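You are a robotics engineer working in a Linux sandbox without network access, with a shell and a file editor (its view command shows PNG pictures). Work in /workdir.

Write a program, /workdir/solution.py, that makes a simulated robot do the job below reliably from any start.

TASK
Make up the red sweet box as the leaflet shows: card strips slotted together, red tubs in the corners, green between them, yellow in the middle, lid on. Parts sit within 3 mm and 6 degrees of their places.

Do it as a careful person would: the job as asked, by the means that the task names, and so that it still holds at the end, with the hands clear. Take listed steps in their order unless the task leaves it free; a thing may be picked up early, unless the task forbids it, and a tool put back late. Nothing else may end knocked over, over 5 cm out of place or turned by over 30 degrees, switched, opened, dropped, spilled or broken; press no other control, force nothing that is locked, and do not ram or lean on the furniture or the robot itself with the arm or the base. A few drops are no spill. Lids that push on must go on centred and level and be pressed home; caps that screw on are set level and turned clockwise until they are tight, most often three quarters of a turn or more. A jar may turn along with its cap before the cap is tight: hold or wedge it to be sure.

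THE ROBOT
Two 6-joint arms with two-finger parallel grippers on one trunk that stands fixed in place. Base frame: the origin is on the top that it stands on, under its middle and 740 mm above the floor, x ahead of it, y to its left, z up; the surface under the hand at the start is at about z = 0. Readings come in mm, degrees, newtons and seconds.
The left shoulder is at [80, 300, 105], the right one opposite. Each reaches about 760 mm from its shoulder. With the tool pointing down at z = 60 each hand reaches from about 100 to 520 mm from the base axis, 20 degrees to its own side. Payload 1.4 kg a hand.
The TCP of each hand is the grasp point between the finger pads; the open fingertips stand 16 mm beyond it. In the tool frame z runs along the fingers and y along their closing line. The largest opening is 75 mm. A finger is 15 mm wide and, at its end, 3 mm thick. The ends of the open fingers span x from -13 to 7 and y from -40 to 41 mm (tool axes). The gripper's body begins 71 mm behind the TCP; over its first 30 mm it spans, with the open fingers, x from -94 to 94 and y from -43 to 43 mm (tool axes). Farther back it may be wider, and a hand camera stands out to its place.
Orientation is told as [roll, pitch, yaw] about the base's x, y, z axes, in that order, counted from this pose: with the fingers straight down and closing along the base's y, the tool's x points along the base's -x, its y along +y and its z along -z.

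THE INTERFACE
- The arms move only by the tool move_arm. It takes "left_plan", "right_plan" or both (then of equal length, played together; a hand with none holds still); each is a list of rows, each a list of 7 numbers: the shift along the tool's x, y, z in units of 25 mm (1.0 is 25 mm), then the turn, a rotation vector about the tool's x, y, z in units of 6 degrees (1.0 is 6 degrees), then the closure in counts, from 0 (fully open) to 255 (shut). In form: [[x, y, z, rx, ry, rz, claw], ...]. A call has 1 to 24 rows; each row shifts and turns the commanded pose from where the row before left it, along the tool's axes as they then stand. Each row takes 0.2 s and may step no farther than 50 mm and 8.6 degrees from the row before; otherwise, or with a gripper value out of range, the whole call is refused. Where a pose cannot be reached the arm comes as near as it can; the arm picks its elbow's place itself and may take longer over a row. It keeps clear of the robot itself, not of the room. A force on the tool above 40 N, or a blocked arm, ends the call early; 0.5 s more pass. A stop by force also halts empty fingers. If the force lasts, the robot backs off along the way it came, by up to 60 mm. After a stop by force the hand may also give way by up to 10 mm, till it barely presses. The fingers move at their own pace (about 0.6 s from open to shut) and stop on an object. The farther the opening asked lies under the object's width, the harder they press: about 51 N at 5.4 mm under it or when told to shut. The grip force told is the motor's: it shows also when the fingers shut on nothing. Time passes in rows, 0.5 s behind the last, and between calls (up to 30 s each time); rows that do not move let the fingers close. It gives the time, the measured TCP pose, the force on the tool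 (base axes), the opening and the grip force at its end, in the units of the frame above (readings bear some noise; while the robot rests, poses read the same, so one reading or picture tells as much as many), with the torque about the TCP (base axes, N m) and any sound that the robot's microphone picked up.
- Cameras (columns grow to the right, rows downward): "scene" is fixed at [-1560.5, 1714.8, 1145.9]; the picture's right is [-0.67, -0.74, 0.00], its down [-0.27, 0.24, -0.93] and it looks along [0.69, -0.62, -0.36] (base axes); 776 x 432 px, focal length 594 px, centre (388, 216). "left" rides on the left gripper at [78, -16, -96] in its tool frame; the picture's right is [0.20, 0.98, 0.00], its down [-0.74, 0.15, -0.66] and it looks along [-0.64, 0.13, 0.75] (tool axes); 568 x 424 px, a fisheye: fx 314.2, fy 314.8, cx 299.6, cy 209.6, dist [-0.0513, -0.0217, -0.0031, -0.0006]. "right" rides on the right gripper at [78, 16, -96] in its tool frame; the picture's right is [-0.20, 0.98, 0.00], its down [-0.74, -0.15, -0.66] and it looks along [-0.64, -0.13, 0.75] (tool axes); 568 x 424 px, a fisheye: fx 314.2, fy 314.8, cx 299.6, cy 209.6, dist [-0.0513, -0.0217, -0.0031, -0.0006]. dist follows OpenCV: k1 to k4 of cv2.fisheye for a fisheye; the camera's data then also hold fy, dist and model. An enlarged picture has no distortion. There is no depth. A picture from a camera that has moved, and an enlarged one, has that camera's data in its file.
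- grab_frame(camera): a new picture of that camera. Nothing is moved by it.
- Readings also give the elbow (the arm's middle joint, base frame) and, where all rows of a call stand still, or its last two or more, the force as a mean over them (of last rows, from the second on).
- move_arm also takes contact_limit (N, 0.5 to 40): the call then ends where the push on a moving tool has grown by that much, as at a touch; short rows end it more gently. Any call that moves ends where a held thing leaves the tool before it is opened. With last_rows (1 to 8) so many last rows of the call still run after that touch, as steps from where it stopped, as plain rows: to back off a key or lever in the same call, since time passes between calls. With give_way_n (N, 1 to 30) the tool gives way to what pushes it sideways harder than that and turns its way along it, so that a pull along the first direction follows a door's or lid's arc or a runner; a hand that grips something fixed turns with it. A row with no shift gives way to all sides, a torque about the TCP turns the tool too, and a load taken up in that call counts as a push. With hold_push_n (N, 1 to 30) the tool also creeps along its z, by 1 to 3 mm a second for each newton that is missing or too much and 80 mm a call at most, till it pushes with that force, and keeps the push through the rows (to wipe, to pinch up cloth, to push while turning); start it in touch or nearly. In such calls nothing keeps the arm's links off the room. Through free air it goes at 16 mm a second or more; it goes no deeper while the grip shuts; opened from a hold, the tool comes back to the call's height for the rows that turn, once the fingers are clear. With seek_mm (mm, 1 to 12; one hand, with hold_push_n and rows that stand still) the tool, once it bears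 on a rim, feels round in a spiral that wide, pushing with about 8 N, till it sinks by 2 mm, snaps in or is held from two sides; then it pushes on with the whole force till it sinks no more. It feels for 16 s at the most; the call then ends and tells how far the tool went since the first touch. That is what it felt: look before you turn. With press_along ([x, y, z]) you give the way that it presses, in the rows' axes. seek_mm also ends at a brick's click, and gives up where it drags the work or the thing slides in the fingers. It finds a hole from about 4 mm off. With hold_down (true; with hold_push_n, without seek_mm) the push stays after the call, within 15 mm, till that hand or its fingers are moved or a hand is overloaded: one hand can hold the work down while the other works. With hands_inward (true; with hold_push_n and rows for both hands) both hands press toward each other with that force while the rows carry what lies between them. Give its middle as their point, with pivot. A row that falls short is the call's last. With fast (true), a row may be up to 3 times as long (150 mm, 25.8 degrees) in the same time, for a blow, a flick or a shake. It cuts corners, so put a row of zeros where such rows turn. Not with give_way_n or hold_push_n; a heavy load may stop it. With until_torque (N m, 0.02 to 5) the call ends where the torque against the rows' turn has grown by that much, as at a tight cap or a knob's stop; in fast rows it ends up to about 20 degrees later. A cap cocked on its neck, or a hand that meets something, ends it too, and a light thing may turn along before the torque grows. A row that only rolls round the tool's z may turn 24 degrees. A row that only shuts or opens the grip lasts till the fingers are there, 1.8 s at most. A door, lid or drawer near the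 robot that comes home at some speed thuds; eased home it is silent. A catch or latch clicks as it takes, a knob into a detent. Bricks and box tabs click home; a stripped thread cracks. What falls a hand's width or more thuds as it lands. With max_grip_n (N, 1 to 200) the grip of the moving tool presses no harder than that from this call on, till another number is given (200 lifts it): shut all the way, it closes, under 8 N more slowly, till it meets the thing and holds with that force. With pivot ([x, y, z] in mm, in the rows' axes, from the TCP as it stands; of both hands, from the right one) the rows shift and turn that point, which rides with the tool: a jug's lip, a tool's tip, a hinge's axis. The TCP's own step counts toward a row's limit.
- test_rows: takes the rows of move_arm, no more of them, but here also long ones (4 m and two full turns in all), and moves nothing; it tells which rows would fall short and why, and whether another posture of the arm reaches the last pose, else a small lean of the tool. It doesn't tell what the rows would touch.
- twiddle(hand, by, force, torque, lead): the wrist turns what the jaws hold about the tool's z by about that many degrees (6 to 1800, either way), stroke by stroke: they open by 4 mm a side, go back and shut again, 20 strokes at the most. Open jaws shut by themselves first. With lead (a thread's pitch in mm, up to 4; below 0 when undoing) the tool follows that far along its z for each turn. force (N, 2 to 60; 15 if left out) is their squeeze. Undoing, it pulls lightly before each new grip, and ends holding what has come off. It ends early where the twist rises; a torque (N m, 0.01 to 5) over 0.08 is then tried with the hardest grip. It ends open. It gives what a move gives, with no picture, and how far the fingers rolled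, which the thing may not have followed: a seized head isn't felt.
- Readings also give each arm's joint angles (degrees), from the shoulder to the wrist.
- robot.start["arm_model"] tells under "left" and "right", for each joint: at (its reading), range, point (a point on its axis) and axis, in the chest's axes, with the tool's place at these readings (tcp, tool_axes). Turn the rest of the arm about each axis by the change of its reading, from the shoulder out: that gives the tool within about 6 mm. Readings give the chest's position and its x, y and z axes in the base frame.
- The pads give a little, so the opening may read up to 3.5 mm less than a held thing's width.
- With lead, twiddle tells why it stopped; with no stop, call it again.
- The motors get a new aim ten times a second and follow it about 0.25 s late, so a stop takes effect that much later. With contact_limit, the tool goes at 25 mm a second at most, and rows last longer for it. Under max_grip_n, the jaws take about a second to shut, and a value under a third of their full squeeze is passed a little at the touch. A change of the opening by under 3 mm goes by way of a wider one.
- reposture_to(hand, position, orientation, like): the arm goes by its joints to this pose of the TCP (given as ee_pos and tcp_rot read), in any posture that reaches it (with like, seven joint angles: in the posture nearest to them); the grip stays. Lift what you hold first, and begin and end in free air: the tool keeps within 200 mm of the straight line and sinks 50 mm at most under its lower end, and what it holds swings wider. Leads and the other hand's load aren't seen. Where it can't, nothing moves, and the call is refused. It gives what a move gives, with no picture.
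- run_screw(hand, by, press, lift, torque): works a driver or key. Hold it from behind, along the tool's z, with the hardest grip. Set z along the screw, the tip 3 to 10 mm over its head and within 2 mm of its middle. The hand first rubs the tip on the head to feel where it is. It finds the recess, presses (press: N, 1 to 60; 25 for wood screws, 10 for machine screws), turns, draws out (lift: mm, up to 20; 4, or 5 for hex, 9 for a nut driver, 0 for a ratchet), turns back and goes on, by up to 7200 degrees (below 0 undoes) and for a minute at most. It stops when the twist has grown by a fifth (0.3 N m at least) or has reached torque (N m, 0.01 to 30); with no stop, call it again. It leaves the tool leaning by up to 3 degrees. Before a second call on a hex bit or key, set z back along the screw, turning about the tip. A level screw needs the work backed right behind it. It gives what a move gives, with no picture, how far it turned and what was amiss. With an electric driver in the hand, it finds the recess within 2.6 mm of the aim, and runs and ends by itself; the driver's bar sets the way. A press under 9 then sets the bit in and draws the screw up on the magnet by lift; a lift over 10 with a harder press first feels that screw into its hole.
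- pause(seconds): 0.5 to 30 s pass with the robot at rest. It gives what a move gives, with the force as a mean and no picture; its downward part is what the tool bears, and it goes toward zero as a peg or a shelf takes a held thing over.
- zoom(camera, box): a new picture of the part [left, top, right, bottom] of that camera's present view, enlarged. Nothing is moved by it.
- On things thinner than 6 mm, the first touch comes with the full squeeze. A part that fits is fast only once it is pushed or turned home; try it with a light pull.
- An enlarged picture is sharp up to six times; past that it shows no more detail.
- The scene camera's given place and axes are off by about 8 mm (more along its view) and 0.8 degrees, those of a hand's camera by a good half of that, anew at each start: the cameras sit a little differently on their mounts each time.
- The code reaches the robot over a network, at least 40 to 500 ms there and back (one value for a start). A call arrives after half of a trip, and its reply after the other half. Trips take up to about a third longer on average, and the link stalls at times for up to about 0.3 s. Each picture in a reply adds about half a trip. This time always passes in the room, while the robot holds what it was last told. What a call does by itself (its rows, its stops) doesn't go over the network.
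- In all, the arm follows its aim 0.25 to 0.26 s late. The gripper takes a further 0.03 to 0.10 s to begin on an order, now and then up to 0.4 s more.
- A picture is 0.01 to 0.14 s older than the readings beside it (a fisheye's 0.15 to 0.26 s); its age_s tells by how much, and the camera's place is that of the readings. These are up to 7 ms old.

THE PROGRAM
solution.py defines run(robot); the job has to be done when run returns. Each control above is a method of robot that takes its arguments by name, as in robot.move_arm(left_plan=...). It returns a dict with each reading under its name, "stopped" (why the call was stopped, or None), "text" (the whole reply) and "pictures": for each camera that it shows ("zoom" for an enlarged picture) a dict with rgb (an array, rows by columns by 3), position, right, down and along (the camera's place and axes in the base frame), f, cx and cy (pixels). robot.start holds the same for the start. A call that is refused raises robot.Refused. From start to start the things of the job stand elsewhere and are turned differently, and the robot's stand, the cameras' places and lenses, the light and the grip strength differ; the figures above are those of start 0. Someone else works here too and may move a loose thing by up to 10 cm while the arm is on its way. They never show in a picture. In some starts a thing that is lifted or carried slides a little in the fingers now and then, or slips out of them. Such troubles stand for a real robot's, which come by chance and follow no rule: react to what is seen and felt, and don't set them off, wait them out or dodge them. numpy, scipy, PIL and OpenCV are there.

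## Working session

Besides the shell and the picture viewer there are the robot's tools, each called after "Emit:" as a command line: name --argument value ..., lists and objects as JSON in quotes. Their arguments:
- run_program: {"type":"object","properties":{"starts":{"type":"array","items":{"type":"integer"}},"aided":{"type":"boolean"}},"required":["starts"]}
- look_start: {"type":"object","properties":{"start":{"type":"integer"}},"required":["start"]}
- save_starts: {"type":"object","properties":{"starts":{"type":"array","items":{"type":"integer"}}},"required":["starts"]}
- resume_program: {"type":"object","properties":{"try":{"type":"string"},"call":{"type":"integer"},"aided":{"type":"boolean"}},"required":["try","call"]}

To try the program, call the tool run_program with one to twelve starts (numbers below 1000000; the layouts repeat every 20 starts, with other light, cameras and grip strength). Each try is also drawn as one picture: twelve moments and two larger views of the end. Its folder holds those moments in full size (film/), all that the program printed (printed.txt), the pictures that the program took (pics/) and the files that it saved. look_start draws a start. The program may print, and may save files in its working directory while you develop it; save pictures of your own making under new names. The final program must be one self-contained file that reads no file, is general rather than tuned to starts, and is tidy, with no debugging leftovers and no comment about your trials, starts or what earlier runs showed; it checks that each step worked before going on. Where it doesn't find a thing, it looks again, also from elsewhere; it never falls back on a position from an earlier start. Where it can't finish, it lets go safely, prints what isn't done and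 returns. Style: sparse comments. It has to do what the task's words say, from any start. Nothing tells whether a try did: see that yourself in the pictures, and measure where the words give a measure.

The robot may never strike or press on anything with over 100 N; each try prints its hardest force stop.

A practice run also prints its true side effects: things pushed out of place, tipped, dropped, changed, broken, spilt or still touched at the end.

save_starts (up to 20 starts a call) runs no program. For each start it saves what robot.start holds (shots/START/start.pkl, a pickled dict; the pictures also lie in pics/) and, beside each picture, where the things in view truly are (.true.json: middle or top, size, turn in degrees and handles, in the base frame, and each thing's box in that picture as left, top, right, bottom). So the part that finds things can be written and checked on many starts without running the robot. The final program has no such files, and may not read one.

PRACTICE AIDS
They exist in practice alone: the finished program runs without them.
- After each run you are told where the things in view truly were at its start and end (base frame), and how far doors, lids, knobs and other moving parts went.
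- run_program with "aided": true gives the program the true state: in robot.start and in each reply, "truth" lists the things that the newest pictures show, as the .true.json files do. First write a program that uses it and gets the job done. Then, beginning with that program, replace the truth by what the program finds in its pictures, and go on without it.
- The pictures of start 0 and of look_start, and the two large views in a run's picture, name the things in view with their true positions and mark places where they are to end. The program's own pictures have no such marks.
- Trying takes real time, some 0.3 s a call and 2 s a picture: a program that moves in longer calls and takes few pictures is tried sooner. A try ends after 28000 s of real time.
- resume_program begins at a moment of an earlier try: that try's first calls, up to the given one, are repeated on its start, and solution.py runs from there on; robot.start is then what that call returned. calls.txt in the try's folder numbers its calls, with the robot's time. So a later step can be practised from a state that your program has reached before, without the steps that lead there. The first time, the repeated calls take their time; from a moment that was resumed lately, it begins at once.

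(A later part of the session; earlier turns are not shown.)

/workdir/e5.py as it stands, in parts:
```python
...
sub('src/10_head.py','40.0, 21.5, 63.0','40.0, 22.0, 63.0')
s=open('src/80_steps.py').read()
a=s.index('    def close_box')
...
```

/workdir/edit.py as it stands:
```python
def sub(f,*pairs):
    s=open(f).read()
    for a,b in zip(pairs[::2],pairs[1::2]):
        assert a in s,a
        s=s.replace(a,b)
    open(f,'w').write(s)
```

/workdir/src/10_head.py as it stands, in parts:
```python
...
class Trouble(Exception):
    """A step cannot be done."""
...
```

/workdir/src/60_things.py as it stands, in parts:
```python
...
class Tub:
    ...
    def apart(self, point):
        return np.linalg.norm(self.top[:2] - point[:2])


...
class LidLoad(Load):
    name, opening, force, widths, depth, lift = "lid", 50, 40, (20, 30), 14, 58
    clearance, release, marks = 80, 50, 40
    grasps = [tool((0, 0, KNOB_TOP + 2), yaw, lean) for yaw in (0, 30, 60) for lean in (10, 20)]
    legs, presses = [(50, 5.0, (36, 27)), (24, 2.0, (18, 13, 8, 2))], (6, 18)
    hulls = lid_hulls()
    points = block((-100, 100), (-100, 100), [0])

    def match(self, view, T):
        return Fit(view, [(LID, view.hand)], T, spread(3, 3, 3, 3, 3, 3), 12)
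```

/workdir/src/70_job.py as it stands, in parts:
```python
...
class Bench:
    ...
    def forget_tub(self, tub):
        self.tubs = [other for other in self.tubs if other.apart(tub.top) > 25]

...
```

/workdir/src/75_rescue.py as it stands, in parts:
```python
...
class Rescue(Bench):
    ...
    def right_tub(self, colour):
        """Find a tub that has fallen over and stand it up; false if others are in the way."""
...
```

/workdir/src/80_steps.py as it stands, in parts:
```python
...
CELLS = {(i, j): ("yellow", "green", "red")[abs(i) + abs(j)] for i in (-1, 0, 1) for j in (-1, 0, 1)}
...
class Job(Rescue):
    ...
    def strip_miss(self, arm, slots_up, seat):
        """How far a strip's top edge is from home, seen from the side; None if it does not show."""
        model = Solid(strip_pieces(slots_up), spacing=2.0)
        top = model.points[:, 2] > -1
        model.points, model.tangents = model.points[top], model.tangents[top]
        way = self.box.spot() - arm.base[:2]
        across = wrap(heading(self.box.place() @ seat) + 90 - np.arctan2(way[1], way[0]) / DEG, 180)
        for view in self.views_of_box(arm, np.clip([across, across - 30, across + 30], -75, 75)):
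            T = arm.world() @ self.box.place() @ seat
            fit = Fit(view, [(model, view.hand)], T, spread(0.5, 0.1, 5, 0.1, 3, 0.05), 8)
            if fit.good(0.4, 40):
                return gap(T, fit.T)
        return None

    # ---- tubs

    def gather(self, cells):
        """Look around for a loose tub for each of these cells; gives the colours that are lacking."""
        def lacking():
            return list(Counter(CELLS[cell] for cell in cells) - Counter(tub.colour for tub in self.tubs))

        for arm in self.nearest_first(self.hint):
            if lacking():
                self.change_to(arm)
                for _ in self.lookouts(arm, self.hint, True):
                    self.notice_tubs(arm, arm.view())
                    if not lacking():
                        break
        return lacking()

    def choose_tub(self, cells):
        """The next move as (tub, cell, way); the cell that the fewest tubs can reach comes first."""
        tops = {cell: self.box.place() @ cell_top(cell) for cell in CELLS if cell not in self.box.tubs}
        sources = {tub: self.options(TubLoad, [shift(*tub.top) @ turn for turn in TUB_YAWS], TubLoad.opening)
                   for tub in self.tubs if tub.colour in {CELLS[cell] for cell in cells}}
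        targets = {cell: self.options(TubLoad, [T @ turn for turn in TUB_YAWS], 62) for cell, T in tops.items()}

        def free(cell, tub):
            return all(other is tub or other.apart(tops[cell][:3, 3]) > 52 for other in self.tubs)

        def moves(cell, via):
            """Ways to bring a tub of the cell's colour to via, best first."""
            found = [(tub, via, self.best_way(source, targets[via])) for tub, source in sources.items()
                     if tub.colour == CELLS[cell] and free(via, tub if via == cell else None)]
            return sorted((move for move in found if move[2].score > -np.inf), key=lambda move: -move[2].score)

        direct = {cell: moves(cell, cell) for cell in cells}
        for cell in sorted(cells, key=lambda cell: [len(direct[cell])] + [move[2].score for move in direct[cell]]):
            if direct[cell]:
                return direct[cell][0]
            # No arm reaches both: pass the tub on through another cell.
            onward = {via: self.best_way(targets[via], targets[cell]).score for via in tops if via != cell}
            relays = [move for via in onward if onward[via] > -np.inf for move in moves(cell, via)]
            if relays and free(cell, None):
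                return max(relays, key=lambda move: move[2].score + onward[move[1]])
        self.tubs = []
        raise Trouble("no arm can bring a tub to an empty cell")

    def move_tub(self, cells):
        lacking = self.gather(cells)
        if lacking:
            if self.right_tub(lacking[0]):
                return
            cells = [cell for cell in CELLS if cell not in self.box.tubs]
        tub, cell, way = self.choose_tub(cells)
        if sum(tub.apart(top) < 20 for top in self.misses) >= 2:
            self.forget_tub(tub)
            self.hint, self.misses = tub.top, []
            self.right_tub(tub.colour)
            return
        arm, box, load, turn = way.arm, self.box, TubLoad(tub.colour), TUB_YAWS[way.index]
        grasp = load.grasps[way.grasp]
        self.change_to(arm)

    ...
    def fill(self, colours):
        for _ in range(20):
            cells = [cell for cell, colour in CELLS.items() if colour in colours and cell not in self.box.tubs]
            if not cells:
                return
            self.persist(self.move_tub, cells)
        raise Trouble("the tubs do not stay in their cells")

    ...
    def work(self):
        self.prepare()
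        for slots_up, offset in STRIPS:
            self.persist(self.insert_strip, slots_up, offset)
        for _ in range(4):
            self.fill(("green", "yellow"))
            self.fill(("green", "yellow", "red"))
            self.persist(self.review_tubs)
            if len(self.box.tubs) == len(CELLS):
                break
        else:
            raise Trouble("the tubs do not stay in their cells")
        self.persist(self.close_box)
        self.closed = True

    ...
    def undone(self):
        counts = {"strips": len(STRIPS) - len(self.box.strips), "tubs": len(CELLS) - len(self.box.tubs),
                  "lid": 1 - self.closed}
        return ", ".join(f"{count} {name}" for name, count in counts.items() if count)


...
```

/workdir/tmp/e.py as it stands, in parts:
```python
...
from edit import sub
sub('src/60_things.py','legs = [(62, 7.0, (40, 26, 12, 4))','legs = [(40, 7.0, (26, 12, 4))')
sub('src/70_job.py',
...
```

```bash
cd /workdir && python3 - <<'E'
from edit import sub
sub('src/80_steps.py','''        self.tubs = []
        raise Trouble("no arm can bring a tub to an empty cell")
''','''        return None
''','''        if lacking:
            if self.right_tub(lacking[0]):
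                return
            cells = [cell for cell in CELLS if cell not in self.box.tubs]
        tub, cell, way = self.choose_tub(cells)
''','''        if lacking and self.right_tub(lacking[0]):
            return
        move = self.choose_tub(cells)
        if not move:
            # The list of tubs may be out of date, or others must go first.
            self.tubs = [tub for tub in self.tubs if not tub.colour]
            self.gather(self.empty_cells())
            move = self.choose_tub(cells) or self.choose_tub(self.empty_cells())
        if not move:
            raise Trouble("no arm can bring a tub to an empty cell")
        tub, cell, way = move
''','''    def gather(self, cells):''','''    def empty_cells(self):
        return [cell for cell in CELLS if cell not in self.box.tubs]

    def gather(self, cells):''',
'for cell in CELLS if cell not in self.box.tubs}','for cell in self.empty_cells()}',
'[cell for cell, colour in CELLS.items() if colour in colours and cell not in self.box.tubs]','[cell for cell in self.empty_cells() if CELLS[cell] in colours]',
'if len(self.box.tubs) == len(CELLS):','if not self.empty_cells():',
'''"tubs": len(CELLS) - len(self.box.tubs),
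                  "lid"''','''"tubs": len(self.empty_cells()), "lid"''',
'''        tub, cell, way = move
        if sum(tub.apart(top) < 20 for top in self.misses) >= 2:
            self.forget_tub(tub)
            self.hint, self.misses = tub.top, []
            self.right_tub(tub.colour)
            return
        arm,''','''        tub = move[0]
        if sum(tub.apart(top) < 20 for top in self.misses) < 2:
            self.insert_tub(*move)
        else:
            self.forget_tub(tub)
            self.hint, self.misses = tub.top, []
            self.right_tub(tub.colour)

    def insert_tub(self, tub, cell, way):
        arm,''')
sub('src/60_things.py','for yaw in (0, 30, 60) for lean in (10, 20)]','for yaw in (0, 30, 60) for lean in (10, 20, 30)]')
E
grep -n '.\{121,\}' src/[1-8]*.py; echo '{"strip":0.7,"tub":0.25,"lid":1,"rest":true,"seed":5,"rows":[3,26]}' > mode.json; ./build.sh
```

```text
2222 lines
```

Emit:
run_program --starts '[24,30,31]' --aided true

```text
start 24: the program ran to its end; ended at 595 s after 384 calls; force stops 0; side effects: none; picture: runs/030_start24/film.png
truly, at the start (base frame, mm): red sweet box middle [347.0, 2.0, 20.0], turned -94.0 degrees; slotted card strip middle [370.0, -150.0, 25.0], turned 0.0 degrees; slotted card strip middle [370.0, -180.0, 25.0], turned 0.0 degrees; slotted card strip middle [370.0, -210.0, 25.0], turned 0.0 degrees; slotted card strip middle [370.0, -240.0, 25.0], turned 0.0 degrees; pistachio tub middle [291.0, 364.0, 35.0], turned -115.0 degrees; red date tub middle [291.0, 280.0, 35.0], turned -68.0 degrees; red date tub middle [291.0, 196.0, 35.0], turned -71.0 degrees; kumquat tub middle [375.0, 364.0, 35.0], turned -74.0 degrees; pistachio tub middle [375.0, 280.0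, 35.0], turned -77.0 degrees; red date tub middle [375.0, 196.0, 35.0], turned -80.0 degrees; pistachio tub middle [463.0, 379.0, 35.0], turned 30.0 degrees; pistachio tub middle [459.0, 280.0, 35.0], turned -86.0 degrees; red date tub middle [459.0, 196.0, 35.0], turned -89.0 degrees; sweet box lid middle [378.0, -410.0, 36.0], turned -108.0 degrees; white tub tray middle [375.0, 280.0, 7.0], turned -90.0 degrees
truly, at the end (base frame, mm): red sweet box middle [347.0, 2.0, 20.0], turned -94.0 degrees; slotted card strip middle [349.0, 34.0, 23.0], turned -4.0 degrees; slotted card strip middle [344.0, -29.0, 23.0], turned -4.0 degrees; slotted card strip middle [402.0, -113.0, 36.0], turned 50.0 degrees; slotted card strip middle [315.0, 4.0, 23.0], turned 86.0 degrees; pistachio tub middle [291.0, 364.0, 35.0], turned -115.0 degrees; red date tub middle [291.0, 280.0, 35.0], turned -68.0 degrees; red date tub middle [291.0, 196.0, 35.0], turned -71.0 degrees; kumquat tub middle [375.0, 364.0, 35.0], turned -74.0 degrees; pistachio tub middle [375.0, 280.0, 35.0], turned -77.0 degrees; red date tub middle [375.0, 196.0, 35.0], turned -80.0 degrees; pistachio tub middle [463.0, 379.0, 35.0], turned 30.0 degrees; pistachio tub middle [459.0, 280.0, 35.0], turned -86.0 degrees; red date tub middle [459.0, 196.0, 35.0], turned -89.0 degrees; sweet box lid middle [378.0, -410.0, 36.0], turned -108.0 degrees; white tub tray middle [375.0, 280.0, 7.0], turned -90.0 degrees
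[220 p56 ] TROUBLE the strip needs a better grip
[301 p76 ] TROUBLE the fallen strip cannot be gripped
[314 p80 ] TROUBLE the fallen strip cannot be gripped
[327 p84 ] TROUBLE the fallen strip cannot be gripped
[340 p88 ] TROUBLE the fallen strip cannot be gripped
[353 p92 ] TROUBLE the fallen strip cannot be gripped
[369 p97 ] TROUBLE the fallen strip cannot be gripped
[382 p101] TROUBLE the fallen strip cannot be gripped
Not done: 1 strips, 9 tubs, 1 lid not in place, because the fallen strip cannot be gripped.

start 30: the program ran to its end; ended at 2187 s after 1234 calls; force stops 0; side effects: none; picture: runs/030_start30/film.png
truly, at the start (base frame, mm): 
truly, at the end (base frame, mm): red sweet box middle [281.0, -135.0, 20.0], turned -92.0 degrees; slotted card strip middle [282.0, -104.0, 23.0], turned -2.0 degrees; slotted card strip middle [279.0, -167.0, 23.0], turned -2.0 degrees; slotted card strip middle [312.0, -137.0, 23.0], turned 88.0 degrees; slotted card strip middle [249.0, -134.0, 23.0], turned 88.0 degrees; pistachio tub middle [282.0, -72.0, 33.0], turned -172.0 degrees; red date tub middle [341.0, -201.0, 33.0], turned -172.0 degrees; red date tub middle [215.0, -195.0, 33.0], turned -46.0 degrees; kumquat tub middle [281.0, -135.0, 33.0], turned -130.0 degrees; pistachio tub middle [278.0, -198.0, 33.0], turned 147.0 degrees; red date tub middle [219.0, -69.0, 33.0], turned 0.0 degrees; pistachio tub middle [344.0, -138.0, 33.0], turned -114.0 degrees; pistachio tub middle [218.0, -132.0, 33.0], turned -85.0 degrees; red date tub middle [346.0, -75.0, 33.0], turned -109.0 degrees; sweet box lid middle [280.0, -135.0, 58.0], turned -2.0 degrees; strip rack middle [286.0, -349.0, 10.0], turned -94.0 degrees
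The box is made up.

start 31: the program ran to its end; ended at 2078 s after 1284 calls; force stops 0; side effects: none; picture: runs/030_start31/film.png
truly, at the start (base frame, mm): 
truly, at the end (base frame, mm): red sweet box middle [324.0, -47.0, 20.0], turned -90.0 degrees; slotted card strip middle [324.0, -15.0, 23.0], turned -180.0 degrees; slotted card strip middle [324.0, -78.0, 23.0], turned 0.0 degrees; slotted card strip middle [356.0, -46.0, 23.0], turned 90.0 degrees; slotted card strip middle [293.0, -46.0, 23.0], turned 90.0 degrees; pistachio tub middle [324.0, -109.0, 33.0], turned -171.0 degrees; red date tub middle [387.0, 17.0, 33.0], turned 12.0 degrees; red date tub middle [260.0, 16.0, 33.0], turned 37.0 degrees; kumquat tub middle [324.0, -47.0, 33.0], turned -131.0 degrees; pistachio tub middle [260.0, -47.0, 33.0], turned -108.0 degrees; red date tub middle [388.0, -109.0, 33.0], turned -66.0 degrees; pistachio tub middle [386.0, -46.0, 33.0], turned -124.0 degrees; pistachio tub middle [324.0, 17.0, 33.0], turned -93.0 degrees; sweet box lid middle [324.0, -47.0, 58.0], turned 0.0 degrees; strip rack middle [348.0, -258.0, 10.0], turned -89.0 degrees; white tub tray middle [375.0, 230.0, 7.0], turned -90.0 degrees
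[305 p72 ] TROUBLE the strip does not go into its place
The box is made up.
```

```bash
cd /workdir && cat mode.json && wc -l src/* && cat build.sh && cat sm.sh && ls runs | tail -20
```

```text
{"strip":0.7,"tub":0.25,"lid":1,"rest":true,"seed":5,"rows":[3,26]}
   118 src/10_head.py
   168 src/20_models.py
   278 src/30_vision.py
   122 src/35_fallen.py
    53 src/40_kinematics.py
   211 src/50_arm.py
   181 src/60_things.py
   350 src/70_job.py
   216 src/75_rescue.py
   329 src/80_steps.py
   182 src/95_debug.py
    48 src/base0.py
  2256 total
#!/bin/bash
# ./build.sh [final]
cd /workdir
python3 - "$1" <<'PY'
import glob,sys
parts=[open(f).read().strip('\n') for f in sorted(glob.glob('src/[1-8][05]_*.py'))]
s='\n\n\n'.join(parts)+'\n'
if sys.argv[1]!='final': s+=open('src/95_debug.py').read()
open('solution.py','w').write(s)
compile(s,'solution.py','exec')
print(len(s.splitlines()),'lines')
PY
#!/bin/bash
# short digest of runs
for r in "$@"; do echo "== $r"; grep -h "CHECK\|TROUBLE\|STOP\|NOT\|SLID\|MOVED\|SOUND\|END\|FOUND\|STAND\|GRASPS" $r/trace.txt | awk '(!/CHECK \(/ || /False/) && !/CHECK strip/ && !/say\(/' | cut -c1-150 | head -${N:-14}
python3 - $r <<'P'
import sys,re,numpy as np
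t=open(sys.argv[1]+'/trace.txt').read()
m=[np.hypot(*map(float,x.split()[:2])) for x in re.findall(r'CHECK \(.*?\) \[(.*?)\]',t)]
s=[list(map(float,x.split())) for x in re.findall(r'CHECK strip \S+ \[(.*?)\]',t)]
print('tub misses',np.round(m,1).tolist(),'strip z',[x[2] for x in s],'takes',' '.join(a[0]+b for a,b in re.findall(r'TAKE .*?(left|right) at.*?tool \[\s*\S+\s+-?(\d+)',t)))
P
done
022_start5
023_start13
023_start4
024_start14
024_start3
025_start14
025_start3
025_start6
026_start20
026_start21
027_start20
028_start22
028_start27
029_start23
029_start28
029_start35
029_start36
030_start24
030_start30
030_start31
```

```bash
cd /workdir && cat runs/030_start24/trace.txt | cut -c1-220 | head -120
```

```text
[  1 p0  ] grip 75 -> 75.1 0.0 moved [ 0.  -0.3  0.  -0.   0.   0. ]
[  3 p1  ] grip 75 -> 75.1 0.0 moved [ 0.   0.3  0.   0.   0.  -0.1]
[  9 p3  ] sight l box 0.93/476  [353.1   5.   -3.8] change [345.6  13.1   1.4   1.    1.2  -3.8]
[ 12 p4  ] sight l box 0.89/371  [358.    5.4  -4.3] change [ 2.4 -0.5 -1.2 -0.4  0.3  0.3]
[ 15 p5  ] sight l box 0.93/470  [358.4   6.5  -3.6] change [-0.5  0.6 -0.6  0.  -0.2  0.3]
[ 18 p6  ] sight l box 0.83/395  [360.6   9.5  -3.1] change [ 0.6 -1.1 -0.5  0.1  0.  -0.3]
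[ 21 p7  ] tubs r[297,286,61] r[299,202,60] g[295,370,63] g[382,288,60] r[384,203,59] g[472,290,57] r[472,204,57] known 7
[ 24 p8  ] tubs r[297,286,62] g[296,370,63] g[382,287,61] r[384,203,59] g[469,289,60] r[471,204,58] known 7
[ 27 p9  ] tubs r[300,202,61] r[386,205,61] g[386,291,60] r[475,208,58] known 7
[ 31 p10 ] tubs g[298,364,59] y[381,368,61] g[383,282,59] known 8
[ 34 p11 ] tubs r[301,204,62] r[387,206,61] known 8
[ 37 p12 ] tubs r[384,204,63] g[382,288,63] r[469,206,61] g[466,290,63] known 8
[ 40 p13 ] tubs g[297,366,61] r[298,281,58] y[382,366,59] g[382,282,58] known 8
[ 43 p14 ] tubs y[381,366,62] g[469,381,62] g[467,282,60] known 9
[ 48 p15 ] sight r box 0.90/464  [351.1   0.8  -5.1] change [-14.2 -19.    0.7  -2.    0.5  -5.7]
[ 51 p16 ] sight r box 0.94/437  [351.8   1.5  -4.9] change [ 1.2  1.   0.  -0.  -0.3 -0.1]
[ 54 p17 ] sight r box 0.92/425  [353.6   2.8  -4.5] change [ 1.4  0.7  0.   0.4 -0.1  0. ]
[ 57 p18 ] sight r box 0.93/420  [354.2   2.9  -4.3] change [ 1.9  0.2 -1.2  0.3  0.3 -0.5]
[ 60 p19 ] sight r rack 0.95/126  [ 374.8 -195.3   -0.3] change [ 376.5 -195.6    0.3   -0.8    0.    -0. ]
[ 63 p20 ] sight r rack 0.97/188  [ 375.4 -195.     0. ] change [ 0.3  0.4  0.2  0.1 -0.1  0.2]
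[ 66 p21 ] lid 1.00/157 [ 387.  -408.1    1.8] change [ 57.   91.9   1.8   0.3  -0.2 -18.1]
[ 66 p21 ] TAKE strip right at [ 375.4 -150.    42. ] tool [ 0. 10.  0.]
[ 69 p21 ] grip 24 -> 24.1 0.0 moved [ 0.3  0.2  2.8  0.3 -0.1 -0.2]
[ 70 p22 ] sight r rack 1.00/223  [ 375.9 -195.2   -0.1] change [ 0.4 -0.2  0.2  0.1 -0.  -0.1]
[ 71 p22 ] settle 10.0 -> 0.8 in 1
[ 73 p23 ] sight r rack 0.98/183  [ 376.2 -195.8   -0.2] change [ 0.2 -1.  -0.2 -0.   0.  -0.1]
[ 74 p23 ] grip 0 -> 2.2 58.4 moved [ 0.3 -0.8 -0.   0.2  0.  -0.1]
[ 75 p24 ] gripped 0.86/148 [ 1.1  0.4  0.  -0.2 -0.  -0.4] [-1.3  0.4  0.6]
[ 76 p24 ] STOP EMULATED: the held thing left the tool []
[ 76 p24 ] TROUBLE the strip has slipped from the fingers
[ 79 p25 ] LOCATE 1 [ 375.3 -148.5   17.5] tilt 12 cap 167 score 2.05
[ 89 p28 ] LOCATE 3 [ 375.9 -151.6   26. ] tilt 2 cap 75 score 2.93
[ 89 p28 ] FOUND strip [ 375.9 -151.6   26. ] tilt 2 truth [([369.0, -150.0, 25.0], 0.0, 0)]
[ 89 p28 ] GRASPS StrayStrip 61 16.5
[ 89 p28 ] TAKE strip right at [ 375.3 -150.7   42.4] tool [-0.4 10.   0. ]
[ 92 p28 ] grip 30 -> 29.6 0.2 moved [-0.1  0.2  1.1 -0.  -0.1 -0.3]
[ 96 p29 ] settle 10.3 -> 1.1 in 3
[101 p30 ] settle 2.6 -> 0.8 in 3
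[103 p31 ] grip 0 -> 2.2 58.3 moved [-0.1 -0.2 -0.2  0.  -0.1 -0. ]
[104 p32 ] gripped 0.85/144 [ 0.4  0.4 -0.  -0.4 -0.  -0.4] [-0.1  0.4 -1.2]
[109 p34 ] load strip 0.95/162 [ 0.5  0.  -0.1  0.1 -1.2 -0.1] 
[109 p34 ] sight r box 0.92/457  [353.7   1.4  -4.3] change [-0.2  0.8 -0.  -0.1  0.   0. ]
[115 p34 ] settle 2.0 -> 1.8 in 6
[117 p36 ] load strip 0.95/162 [-0.2  0.   0.4  0.  -0.1 -0. ] 
[117 p36 ] sight r box 0.93/462  [353.6   1.3  -4.4] change [ 0.7 -0.6 -0.1 -0.   0.  -0.1]
[119 p36 ] settle 2.4 -> 0.5 in 2
[120 p36 ] push z 71.5 miss [ 0.1  0.6 -2.5] [0.  0.1 0.2] F [4.4 5.9 2. ] lag [ 0.  -0.8  0.3 -0.2 -0.4  0.2]
[121 p36 ] push z 62.5 miss [ 0.9 -0.1  2. ] [ 0.1 -0.1 -0.2] F [3.9 5.  2.5] lag [ 0.  -0.8  1.1 -0.9  0.5 -0.3]
[122 p36 ] push z 48.5 miss [0.7 0.4 1.6] [ 0.  -0.1 -0. ] F [2.2 1.6 0.5] lag [ 0.  -0.7  0.9 -0.7 -0.1  0.4]
[123 p36 ] push z 38.5 miss [0.4 0.6 2.2] [ 0.  -0.1 -0. ] F [1.7 1.5 2.4] lag [-0.1 -0.1  1.1 -0.9 -0.1  0.2]
[124 p36 ] push z 31.5 miss [-0.2  0.6  8.2] [-0.6 -0.4 -0.1] F [3.9 3.  5.8] lag [-0.   1.2  0.8 -1.  -0.5  0.1]
[125 p36 ] RELEASE strip tool [-3.9  9.3  0.6] load in box [-0.1 32.1 41.7  0.5 -0.6]
[126 p36 ] grip 20 -> 20.0 0.1 moved [ 0.1  0.1 -0.   0.   0.   0. ]
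[130 p37 ] sight r box 0.84/434  [354.2   0.8  -4.5] change [ 1.  -1.2  0.5  0.1  0.1 -0.2]
[130 p37 ] CHECK strip 1.00/59 [-0.1  0.   0.1  0.   0.1  0. ]
[130 p37 ] TAKE strip right at [ 377. -180.   42.] tool [-0. -0.  0.]
[133 p37 ] grip 24 -> 24.1 0.0 moved [-0.1 -0.   0.5  0.  -0.1  0.1]
[134 p38 ] sight r rack 1.00/174  [ 377.3 -194.6   -0.4] change [ 0.3  0.2 -0.   0.2 -0.  -0.5]
[136 p38 ] settle 11.2 -> 1.2 in 2
[138 p39 ] sight r rack 0.93/146  [ 377.3 -194.6   -0.4] change [ 0.   0.  -0.1 -0.   0.   0. ]
[140 p39 ] settle 2.4 -> 0.4 in 2
[141 p40 ] sight r rack 0.93/146  [ 377.2 -194.7   -0.4] change [-0.2 -0.3 -0.  -0.   0.  -0. ]
[142 p40 ] grip 0 -> 2.2 58.2 moved [ 0.1 -0.1  0.   0.1  0.1  0.1]
[143 p41 ] gripped 0.86/152 [ 0.8  0.3  0.   0.2 -0.  -0.4] [-0.3  0.3  0.4]
[148 p43 ] load strip 0.93/170 [ 0.5 -0.  -2.1 -0.  -1.4  0. ] 
[148 p43 ] sight r box 0.93/482  [353.8   2.2  -4.5] change [-1.9  2.1  0.3  0.1 -0.   0.2]
[152 p43 ] settle 3.7 -> 0.6 in 4
[154 p45 ] load strip 0.95/175 [-0.   0.   0.1  0.  -0.1  0. ] 
[154 p45 ] sight r box 0.94/491  [353.8   2.4  -4.5] change [-0.3  0.1  0.1  0.   0.   0. ]
[159 p45 ] settle 0.9 -> 0.8 in 5
[160 p45 ] push z 75.5 miss [ 0.4 -1.  -0.5] [ 0.4 -0.   0.1] F [1.6 2.  0.2] lag [ 0.  -0.7  0.5 -0.6  0.4 -0. ]
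[161 p45 ] push z 66.5 miss [ 1.5  0.3 -1.8] [-0.2 -0.2 -0.1] F [4.3 4.  1.1] lag [ 0.1 -0.7  0.3 -0.  -0.5  0.1]
[162 p45 ] push z 52.5 miss [0.7 0.6 0.9] [-0.2 -0.4 -0.1] F [ 1.9 -1.1  2.4] lag [ 0.1  0.8  0.4 -0.2 -0.1  0.4]
[163 p45 ] push z 42.5 miss [0.7 0.4 0.4] [-0.3 -0.4 -0. ] F [-1.7 -2.4  0.2] lag [-0.   0.9  0.1  0.1 -0.6  0.2]
[164 p45 ] push z 35.5 miss [1.1 0.5 7.1] [-0.3 -0.5 -0. ] F [1.6 1.  5.7] lag [ 0.   1.2  1.2 -1.2 -0.1  0. ]
[165 p45 ] RELEASE strip tool [-4.1 -0.8  0.3] load in box [  1.2 -30.8  40.8   0.4  -0.6]
[166 p45 ] grip 20 -> 20.0 0.1 moved [ 0.1 -0.2  0.3 -0.  -0.   0. ]
[170 p46 ] sight r box 0.85/504  [353.5   2.7  -4.3] change [-0.1  0.8  0.2  0.1 -0.1  0.2]
[170 p46 ] CHECK strip 0.99/79 [-0.3 -0.   0.2  0.   0.   0. ]
[170 p46 ] TAKE strip right at [ 377.8 -241.6   42. ] tool [-0.9 -0.   0. ]
[173 p46 ] grip 24 -> 24.1 0.1 moved [0.  0.2 0.  0.1 0.  0.2]
[174 p47 ] sight r rack 0.99/187  [ 378.4 -196.5   -1.1] change [ 0.2 -0.5 -0.2  0.  -0.  -0.4]
[175 p47 ] settle 11.6 -> 1.2 in 1
[177 p48 ] sight r rack 0.95/159  [ 378.4 -196.4   -1.1] change [ 0.1  0.2 -0.1 -0.  -0.   0. ]
[178 p48 ] grip 0 -> 2.2 58.0 moved [-0.2 -0.2  0.5  0.  -0.1  0.1]
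[179 p49 ] gripped 0.88/148 [ 0.8  0.2  0.   0.   0.  -0.1] [-0.9  0.2  1.5]
[181 p49 ] STOP EMULATED: the held thing left the tool []
[181 p49 ] TROUBLE the strip has slipped from the fingers
[184 p50 ] LOCATE 1 [ 375.6 -225.9   62.8] tilt 178 cap -37 score 1.66
[194 p53 ] LOCATE 3 [ 377.9 -228.9   39.1] tilt 178 cap -52 score 1.83
[194 p53 ] FOUND strip [ 377.9 -228.9   39.1] tilt 178 truth [([370.0, -210.0, 25.0], -1.0, 180), ([370.0, -227.0, 37.0], 5.0, 180)]
[194 p53 ] GRASPS StrayStrip 45 16.5
[194 p53 ] TAKE strip right at [ 378.6 -229.    55.1] tool [4.2 0.1 0. ]
[197 p53 ] grip 30 -> 29.6 0.1 moved [ 0.5  0.4  1.1  0.1 -0.2 -0.1]
[199 p54 ] settle 11.3 -> 1.1 in 1
[202 p55 ] grip 0 -> 2.2 58.0 moved [ 0.1 -0.2  0.1  0.1  0.   0. ]
[203 p56 ] gripped 1.00/34 [ 0.  -0.1 -0.   1.  -0.   0. ] [-81.   -0.   -0.7]
[212 p56 ] settle 13.8 -> 1.1 in 6
[213 p56 ] push z 53.6 miss [1.6 0.9 2.7] [-0.1 -0.3 -0.2] F [ 2.4 -0.1  3.1] lag [ 0.2  0.7  0.8 -0.6  0.   0.1]
[214 p56 ] push z 49.6 miss [1.9 0.3 1.3] [-0.1 -0.2  0.2] F [ 1.2 -0.7  2.3] lag [-0.2  0.6  0.7 -0.5  0.1  0.2]
[215 p56 ] push z 45.6 miss [ 0.7  0.  -0.1] [-0.  -0.3 -0.3] F [0.3 0.  2.2] lag [ 0.2  0.8  0.3 -0.1  0.3 -0.1]
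[216 p56 ] push z 41.6 miss [ 0.7 -0.   0.5] [-0.1 -0.4  0. ] F [-0.1 -0.2  3.5] lag [ 0.   0.9  0.3 -0.1 -0.   0.4]
[217 p56 ] push z 37.6 miss [0.8 0.3 4.3] [-0.1 -0.4 -0.1] F [-1.2 -0.8  5.8] lag [-0.   1.2  0.9 -1.   0.   0.1]
[218 p56 ] RELEASE strip tool [-1.   0.2  0.1] load in box [  43.1 -241.5   43.3    0.7    0.2]
[219 p56 ] grip 20 -> 20.0 0.1 moved [-0.  -0.3 -0.  -0.   0.   0.1]
[220 p56 ] TROUBLE the strip needs a better grip
[223 p57 ] LOCATE 1 [ 310.7 -242.2   52.3] tilt 87 cap -3 score 1.07
[233 p60 ] LOCATE 3 [ 368.  -241.7   24.5] tilt 178 cap -101 score 1.78
[233 p60 ] FOUND strip [ 368.  -241.7   24.5] tilt 178 truth [([370.0, -240.0, 25.0], -1.0, 180)]
[233 p60 ] GRASPS StrayStrip 56 16.5
[233 p60 ] TAKE strip right at [ 378.9 -242.2   42.9] tool [-1.5 -0.   0. ]
[236 p60 ] grip 30 -> 30.0 0.1 moved [ 0.  -0.1  0.1 -0.   0.   0.1]
[238 p61 ] settle 10.6 -> 0.8 in 1
[241 p62 ] settle 2.9 -> 0.9 in 1
[243 p63 ] grip 0 -> 2.2 57.5 moved [ 0.4 -0.3  1.1 -0.1 -0.  -0.3]
[244 p64 ] gripped 0.87/146 [-1.1 -0.3  0.   0.1 -0.  -0.4] [-0.6  0.3  0.9]
[249 p66 ] load strip 0.98/164 [-0.2 -0.  -0.  -0.1  0.3 -0. ] 
[249 p66 ] sight r box 0.91/525  [353.3   2.6  -4.3] change [-0.5 -0.  -0.   0.  -0.1 -0.1]
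[255 p66 ] settle 1.0 -> 1.6 in 6
[257 p68 ] load strip 0.98/162 [ 0.1 -0.   0.2 -0.  -0.  -0. ] 
```

```bash
cd /workdir && cat runs/030_start24/trace.txt | cut -c1-200 | tail -n +121 | grep -v "push z\|settle\|sight" | head -80
```

```text
[271 p68 ] RELEASE strip tool [86.1 -0.1 -0.2] load in box [-32.   -0.2  39.1   0.3  -0.1]
[272 p68 ] grip 20 -> 20.0 0.1 moved [-0.6 -0.4  0.5  0.1 -0.2 -0. ]
[276 p69 ] CHECK strip 1.00/91 [ 0.2 -0.   0.   0.   0.1 -0. ]
[276 p69 ] TAKE strip right at [ 377.9 -211.5   42. ] tool [-1. 10.  0.]
[279 p69 ] grip 24 -> 24.1 0.1 moved [ 1.1 -0.4  1.4  0.  -0.   0. ]
[285 p71 ] grip 0 -> 2.2 58.1 moved [ 0.1  0.1  0.8 -0.   0.2 -0.1]
[286 p72 ] gripped 0.87/143 [ 0.3  0.   0.   0.3 -0.  -0.4] [0.4 0.  1.2]
[288 p72 ] STOP EMULATED: the held thing left the tool []
[288 p72 ] TROUBLE the strip has slipped from the fingers
[291 p73 ] LOCATE 1 [ 365.3 -134.7   67.5] tilt 59 cap -67 score 1.38
[301 p76 ] LOCATE 3 [ 405.8 -116.3   40.3] tilt 86 cap -37 score 1.24
[301 p76 ] FOUND strip [ 405.8 -116.3   40.3] tilt 86 truth [([402.0, -113.0, 36.0], 50.0, 80)]
[301 p76 ] GRASPS FlatStrip 8 15.5
[301 p76 ] TROUBLE the fallen strip cannot be gripped
[304 p77 ] LOCATE 1 [ 417.4 -115.4   18.4] tilt 82 cap -36 score 1.41
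[314 p80 ] LOCATE 3 [ 408.7 -113.4   16.9] tilt 138 cap -22 score 0.95
[314 p80 ] FOUND strip [ 408.7 -113.4   16.9] tilt 138 truth [([402.0, -113.0, 36.0], 50.0, 80)]
[314 p80 ] GRASPS FlatStrip 8 15.5
[314 p80 ] TROUBLE the fallen strip cannot be gripped
[317 p81 ] LOCATE 1 [ 401.2 -123.7   29.2] tilt 103 cap 142 score 1.94
[327 p84 ] LOCATE 3 [ 408.9 -116.4   34.9] tilt 100 cap -36 score 1.66
[327 p84 ] FOUND strip [ 408.9 -116.4   34.9] tilt 100 truth [([402.0, -113.0, 36.0], 50.0, 80)]
[327 p84 ] GRASPS FlatStrip 8 15.5
[327 p84 ] TROUBLE the fallen strip cannot be gripped
[330 p85 ] LOCATE 1 [ 393.6 -108.6   72. ] tilt 22 cap -65 score 1.76
[340 p88 ] LOCATE 3 [ 406.3 -119.4   28.9] tilt 119 cap -23 score 0.93
[340 p88 ] FOUND strip [ 406.3 -119.4   28.9] tilt 119 truth [([402.0, -113.0, 36.0], 50.0, 80)]
[340 p88 ] GRASPS FlatStrip 8 15.5
[340 p88 ] TROUBLE the fallen strip cannot be gripped
[343 p89 ] LOCATE 1 [424.3 -92.6  50.3] tilt 124 cap 134 score 1.13
[353 p92 ] LOCATE 3 [ 405.9 -117.2   34.1] tilt 60 cap 153 score 1.23
[353 p92 ] FOUND strip [ 405.9 -117.2   34.1] tilt 60 truth [([402.0, -113.0, 36.0], 50.0, 80)]
[353 p92 ] GRASPS FlatStrip 8 15.5
[353 p92 ] TROUBLE the fallen strip cannot be gripped
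[356 p93 ] LOCATE 1 [257.9 -82.8  48. ] tilt 93 cap 20 score 0.56
[359 p94 ] LOCATE 1 [ 380.6 -143.2   41. ] tilt 84 cap -26 score 0.79
[369 p97 ] LOCATE 3 [ 406.7 -116.5   38.1] tilt 81 cap 144 score 1.81
[369 p97 ] FOUND strip [ 406.7 -116.5   38.1] tilt 81 truth [([402.0, -113.0, 36.0], 50.0, 80)]
[369 p97 ] GRASPS FlatStrip 8 15.5
[369 p97 ] TROUBLE the fallen strip cannot be gripped
[372 p98 ] LOCATE 1 [422.6 -91.4  48.6] tilt 112 cap 135 score 0.97
[382 p101] LOCATE 3 [ 412.6 -111.9   34. ] tilt 99 cap -38 score 1.29
[382 p101] FOUND strip [ 412.6 -111.9   34. ] tilt 99 truth [([402.0, -113.0, 36.0], 50.0, 80)]
[382 p101] GRASPS FlatStrip 8 15.5
[382 p101] TROUBLE the fallen strip cannot be gripped
[384 p101] left offsets [ 0.4 -0.5  0.2 -1.9  0.1 -0.5] footing [ 0.1  0.6 -0.2] tip [-1.4 -0.2 -0.4  0.2  0.2  0. ]
[384 p101] right offsets [-0.6  0.7 -0.4 -1.9 -1.9 -4.8] footing [ 0.5 -0.4 -0.9] tip [-1.2 -0.2 -0.3 -0.2  0.3 -0.1]
```

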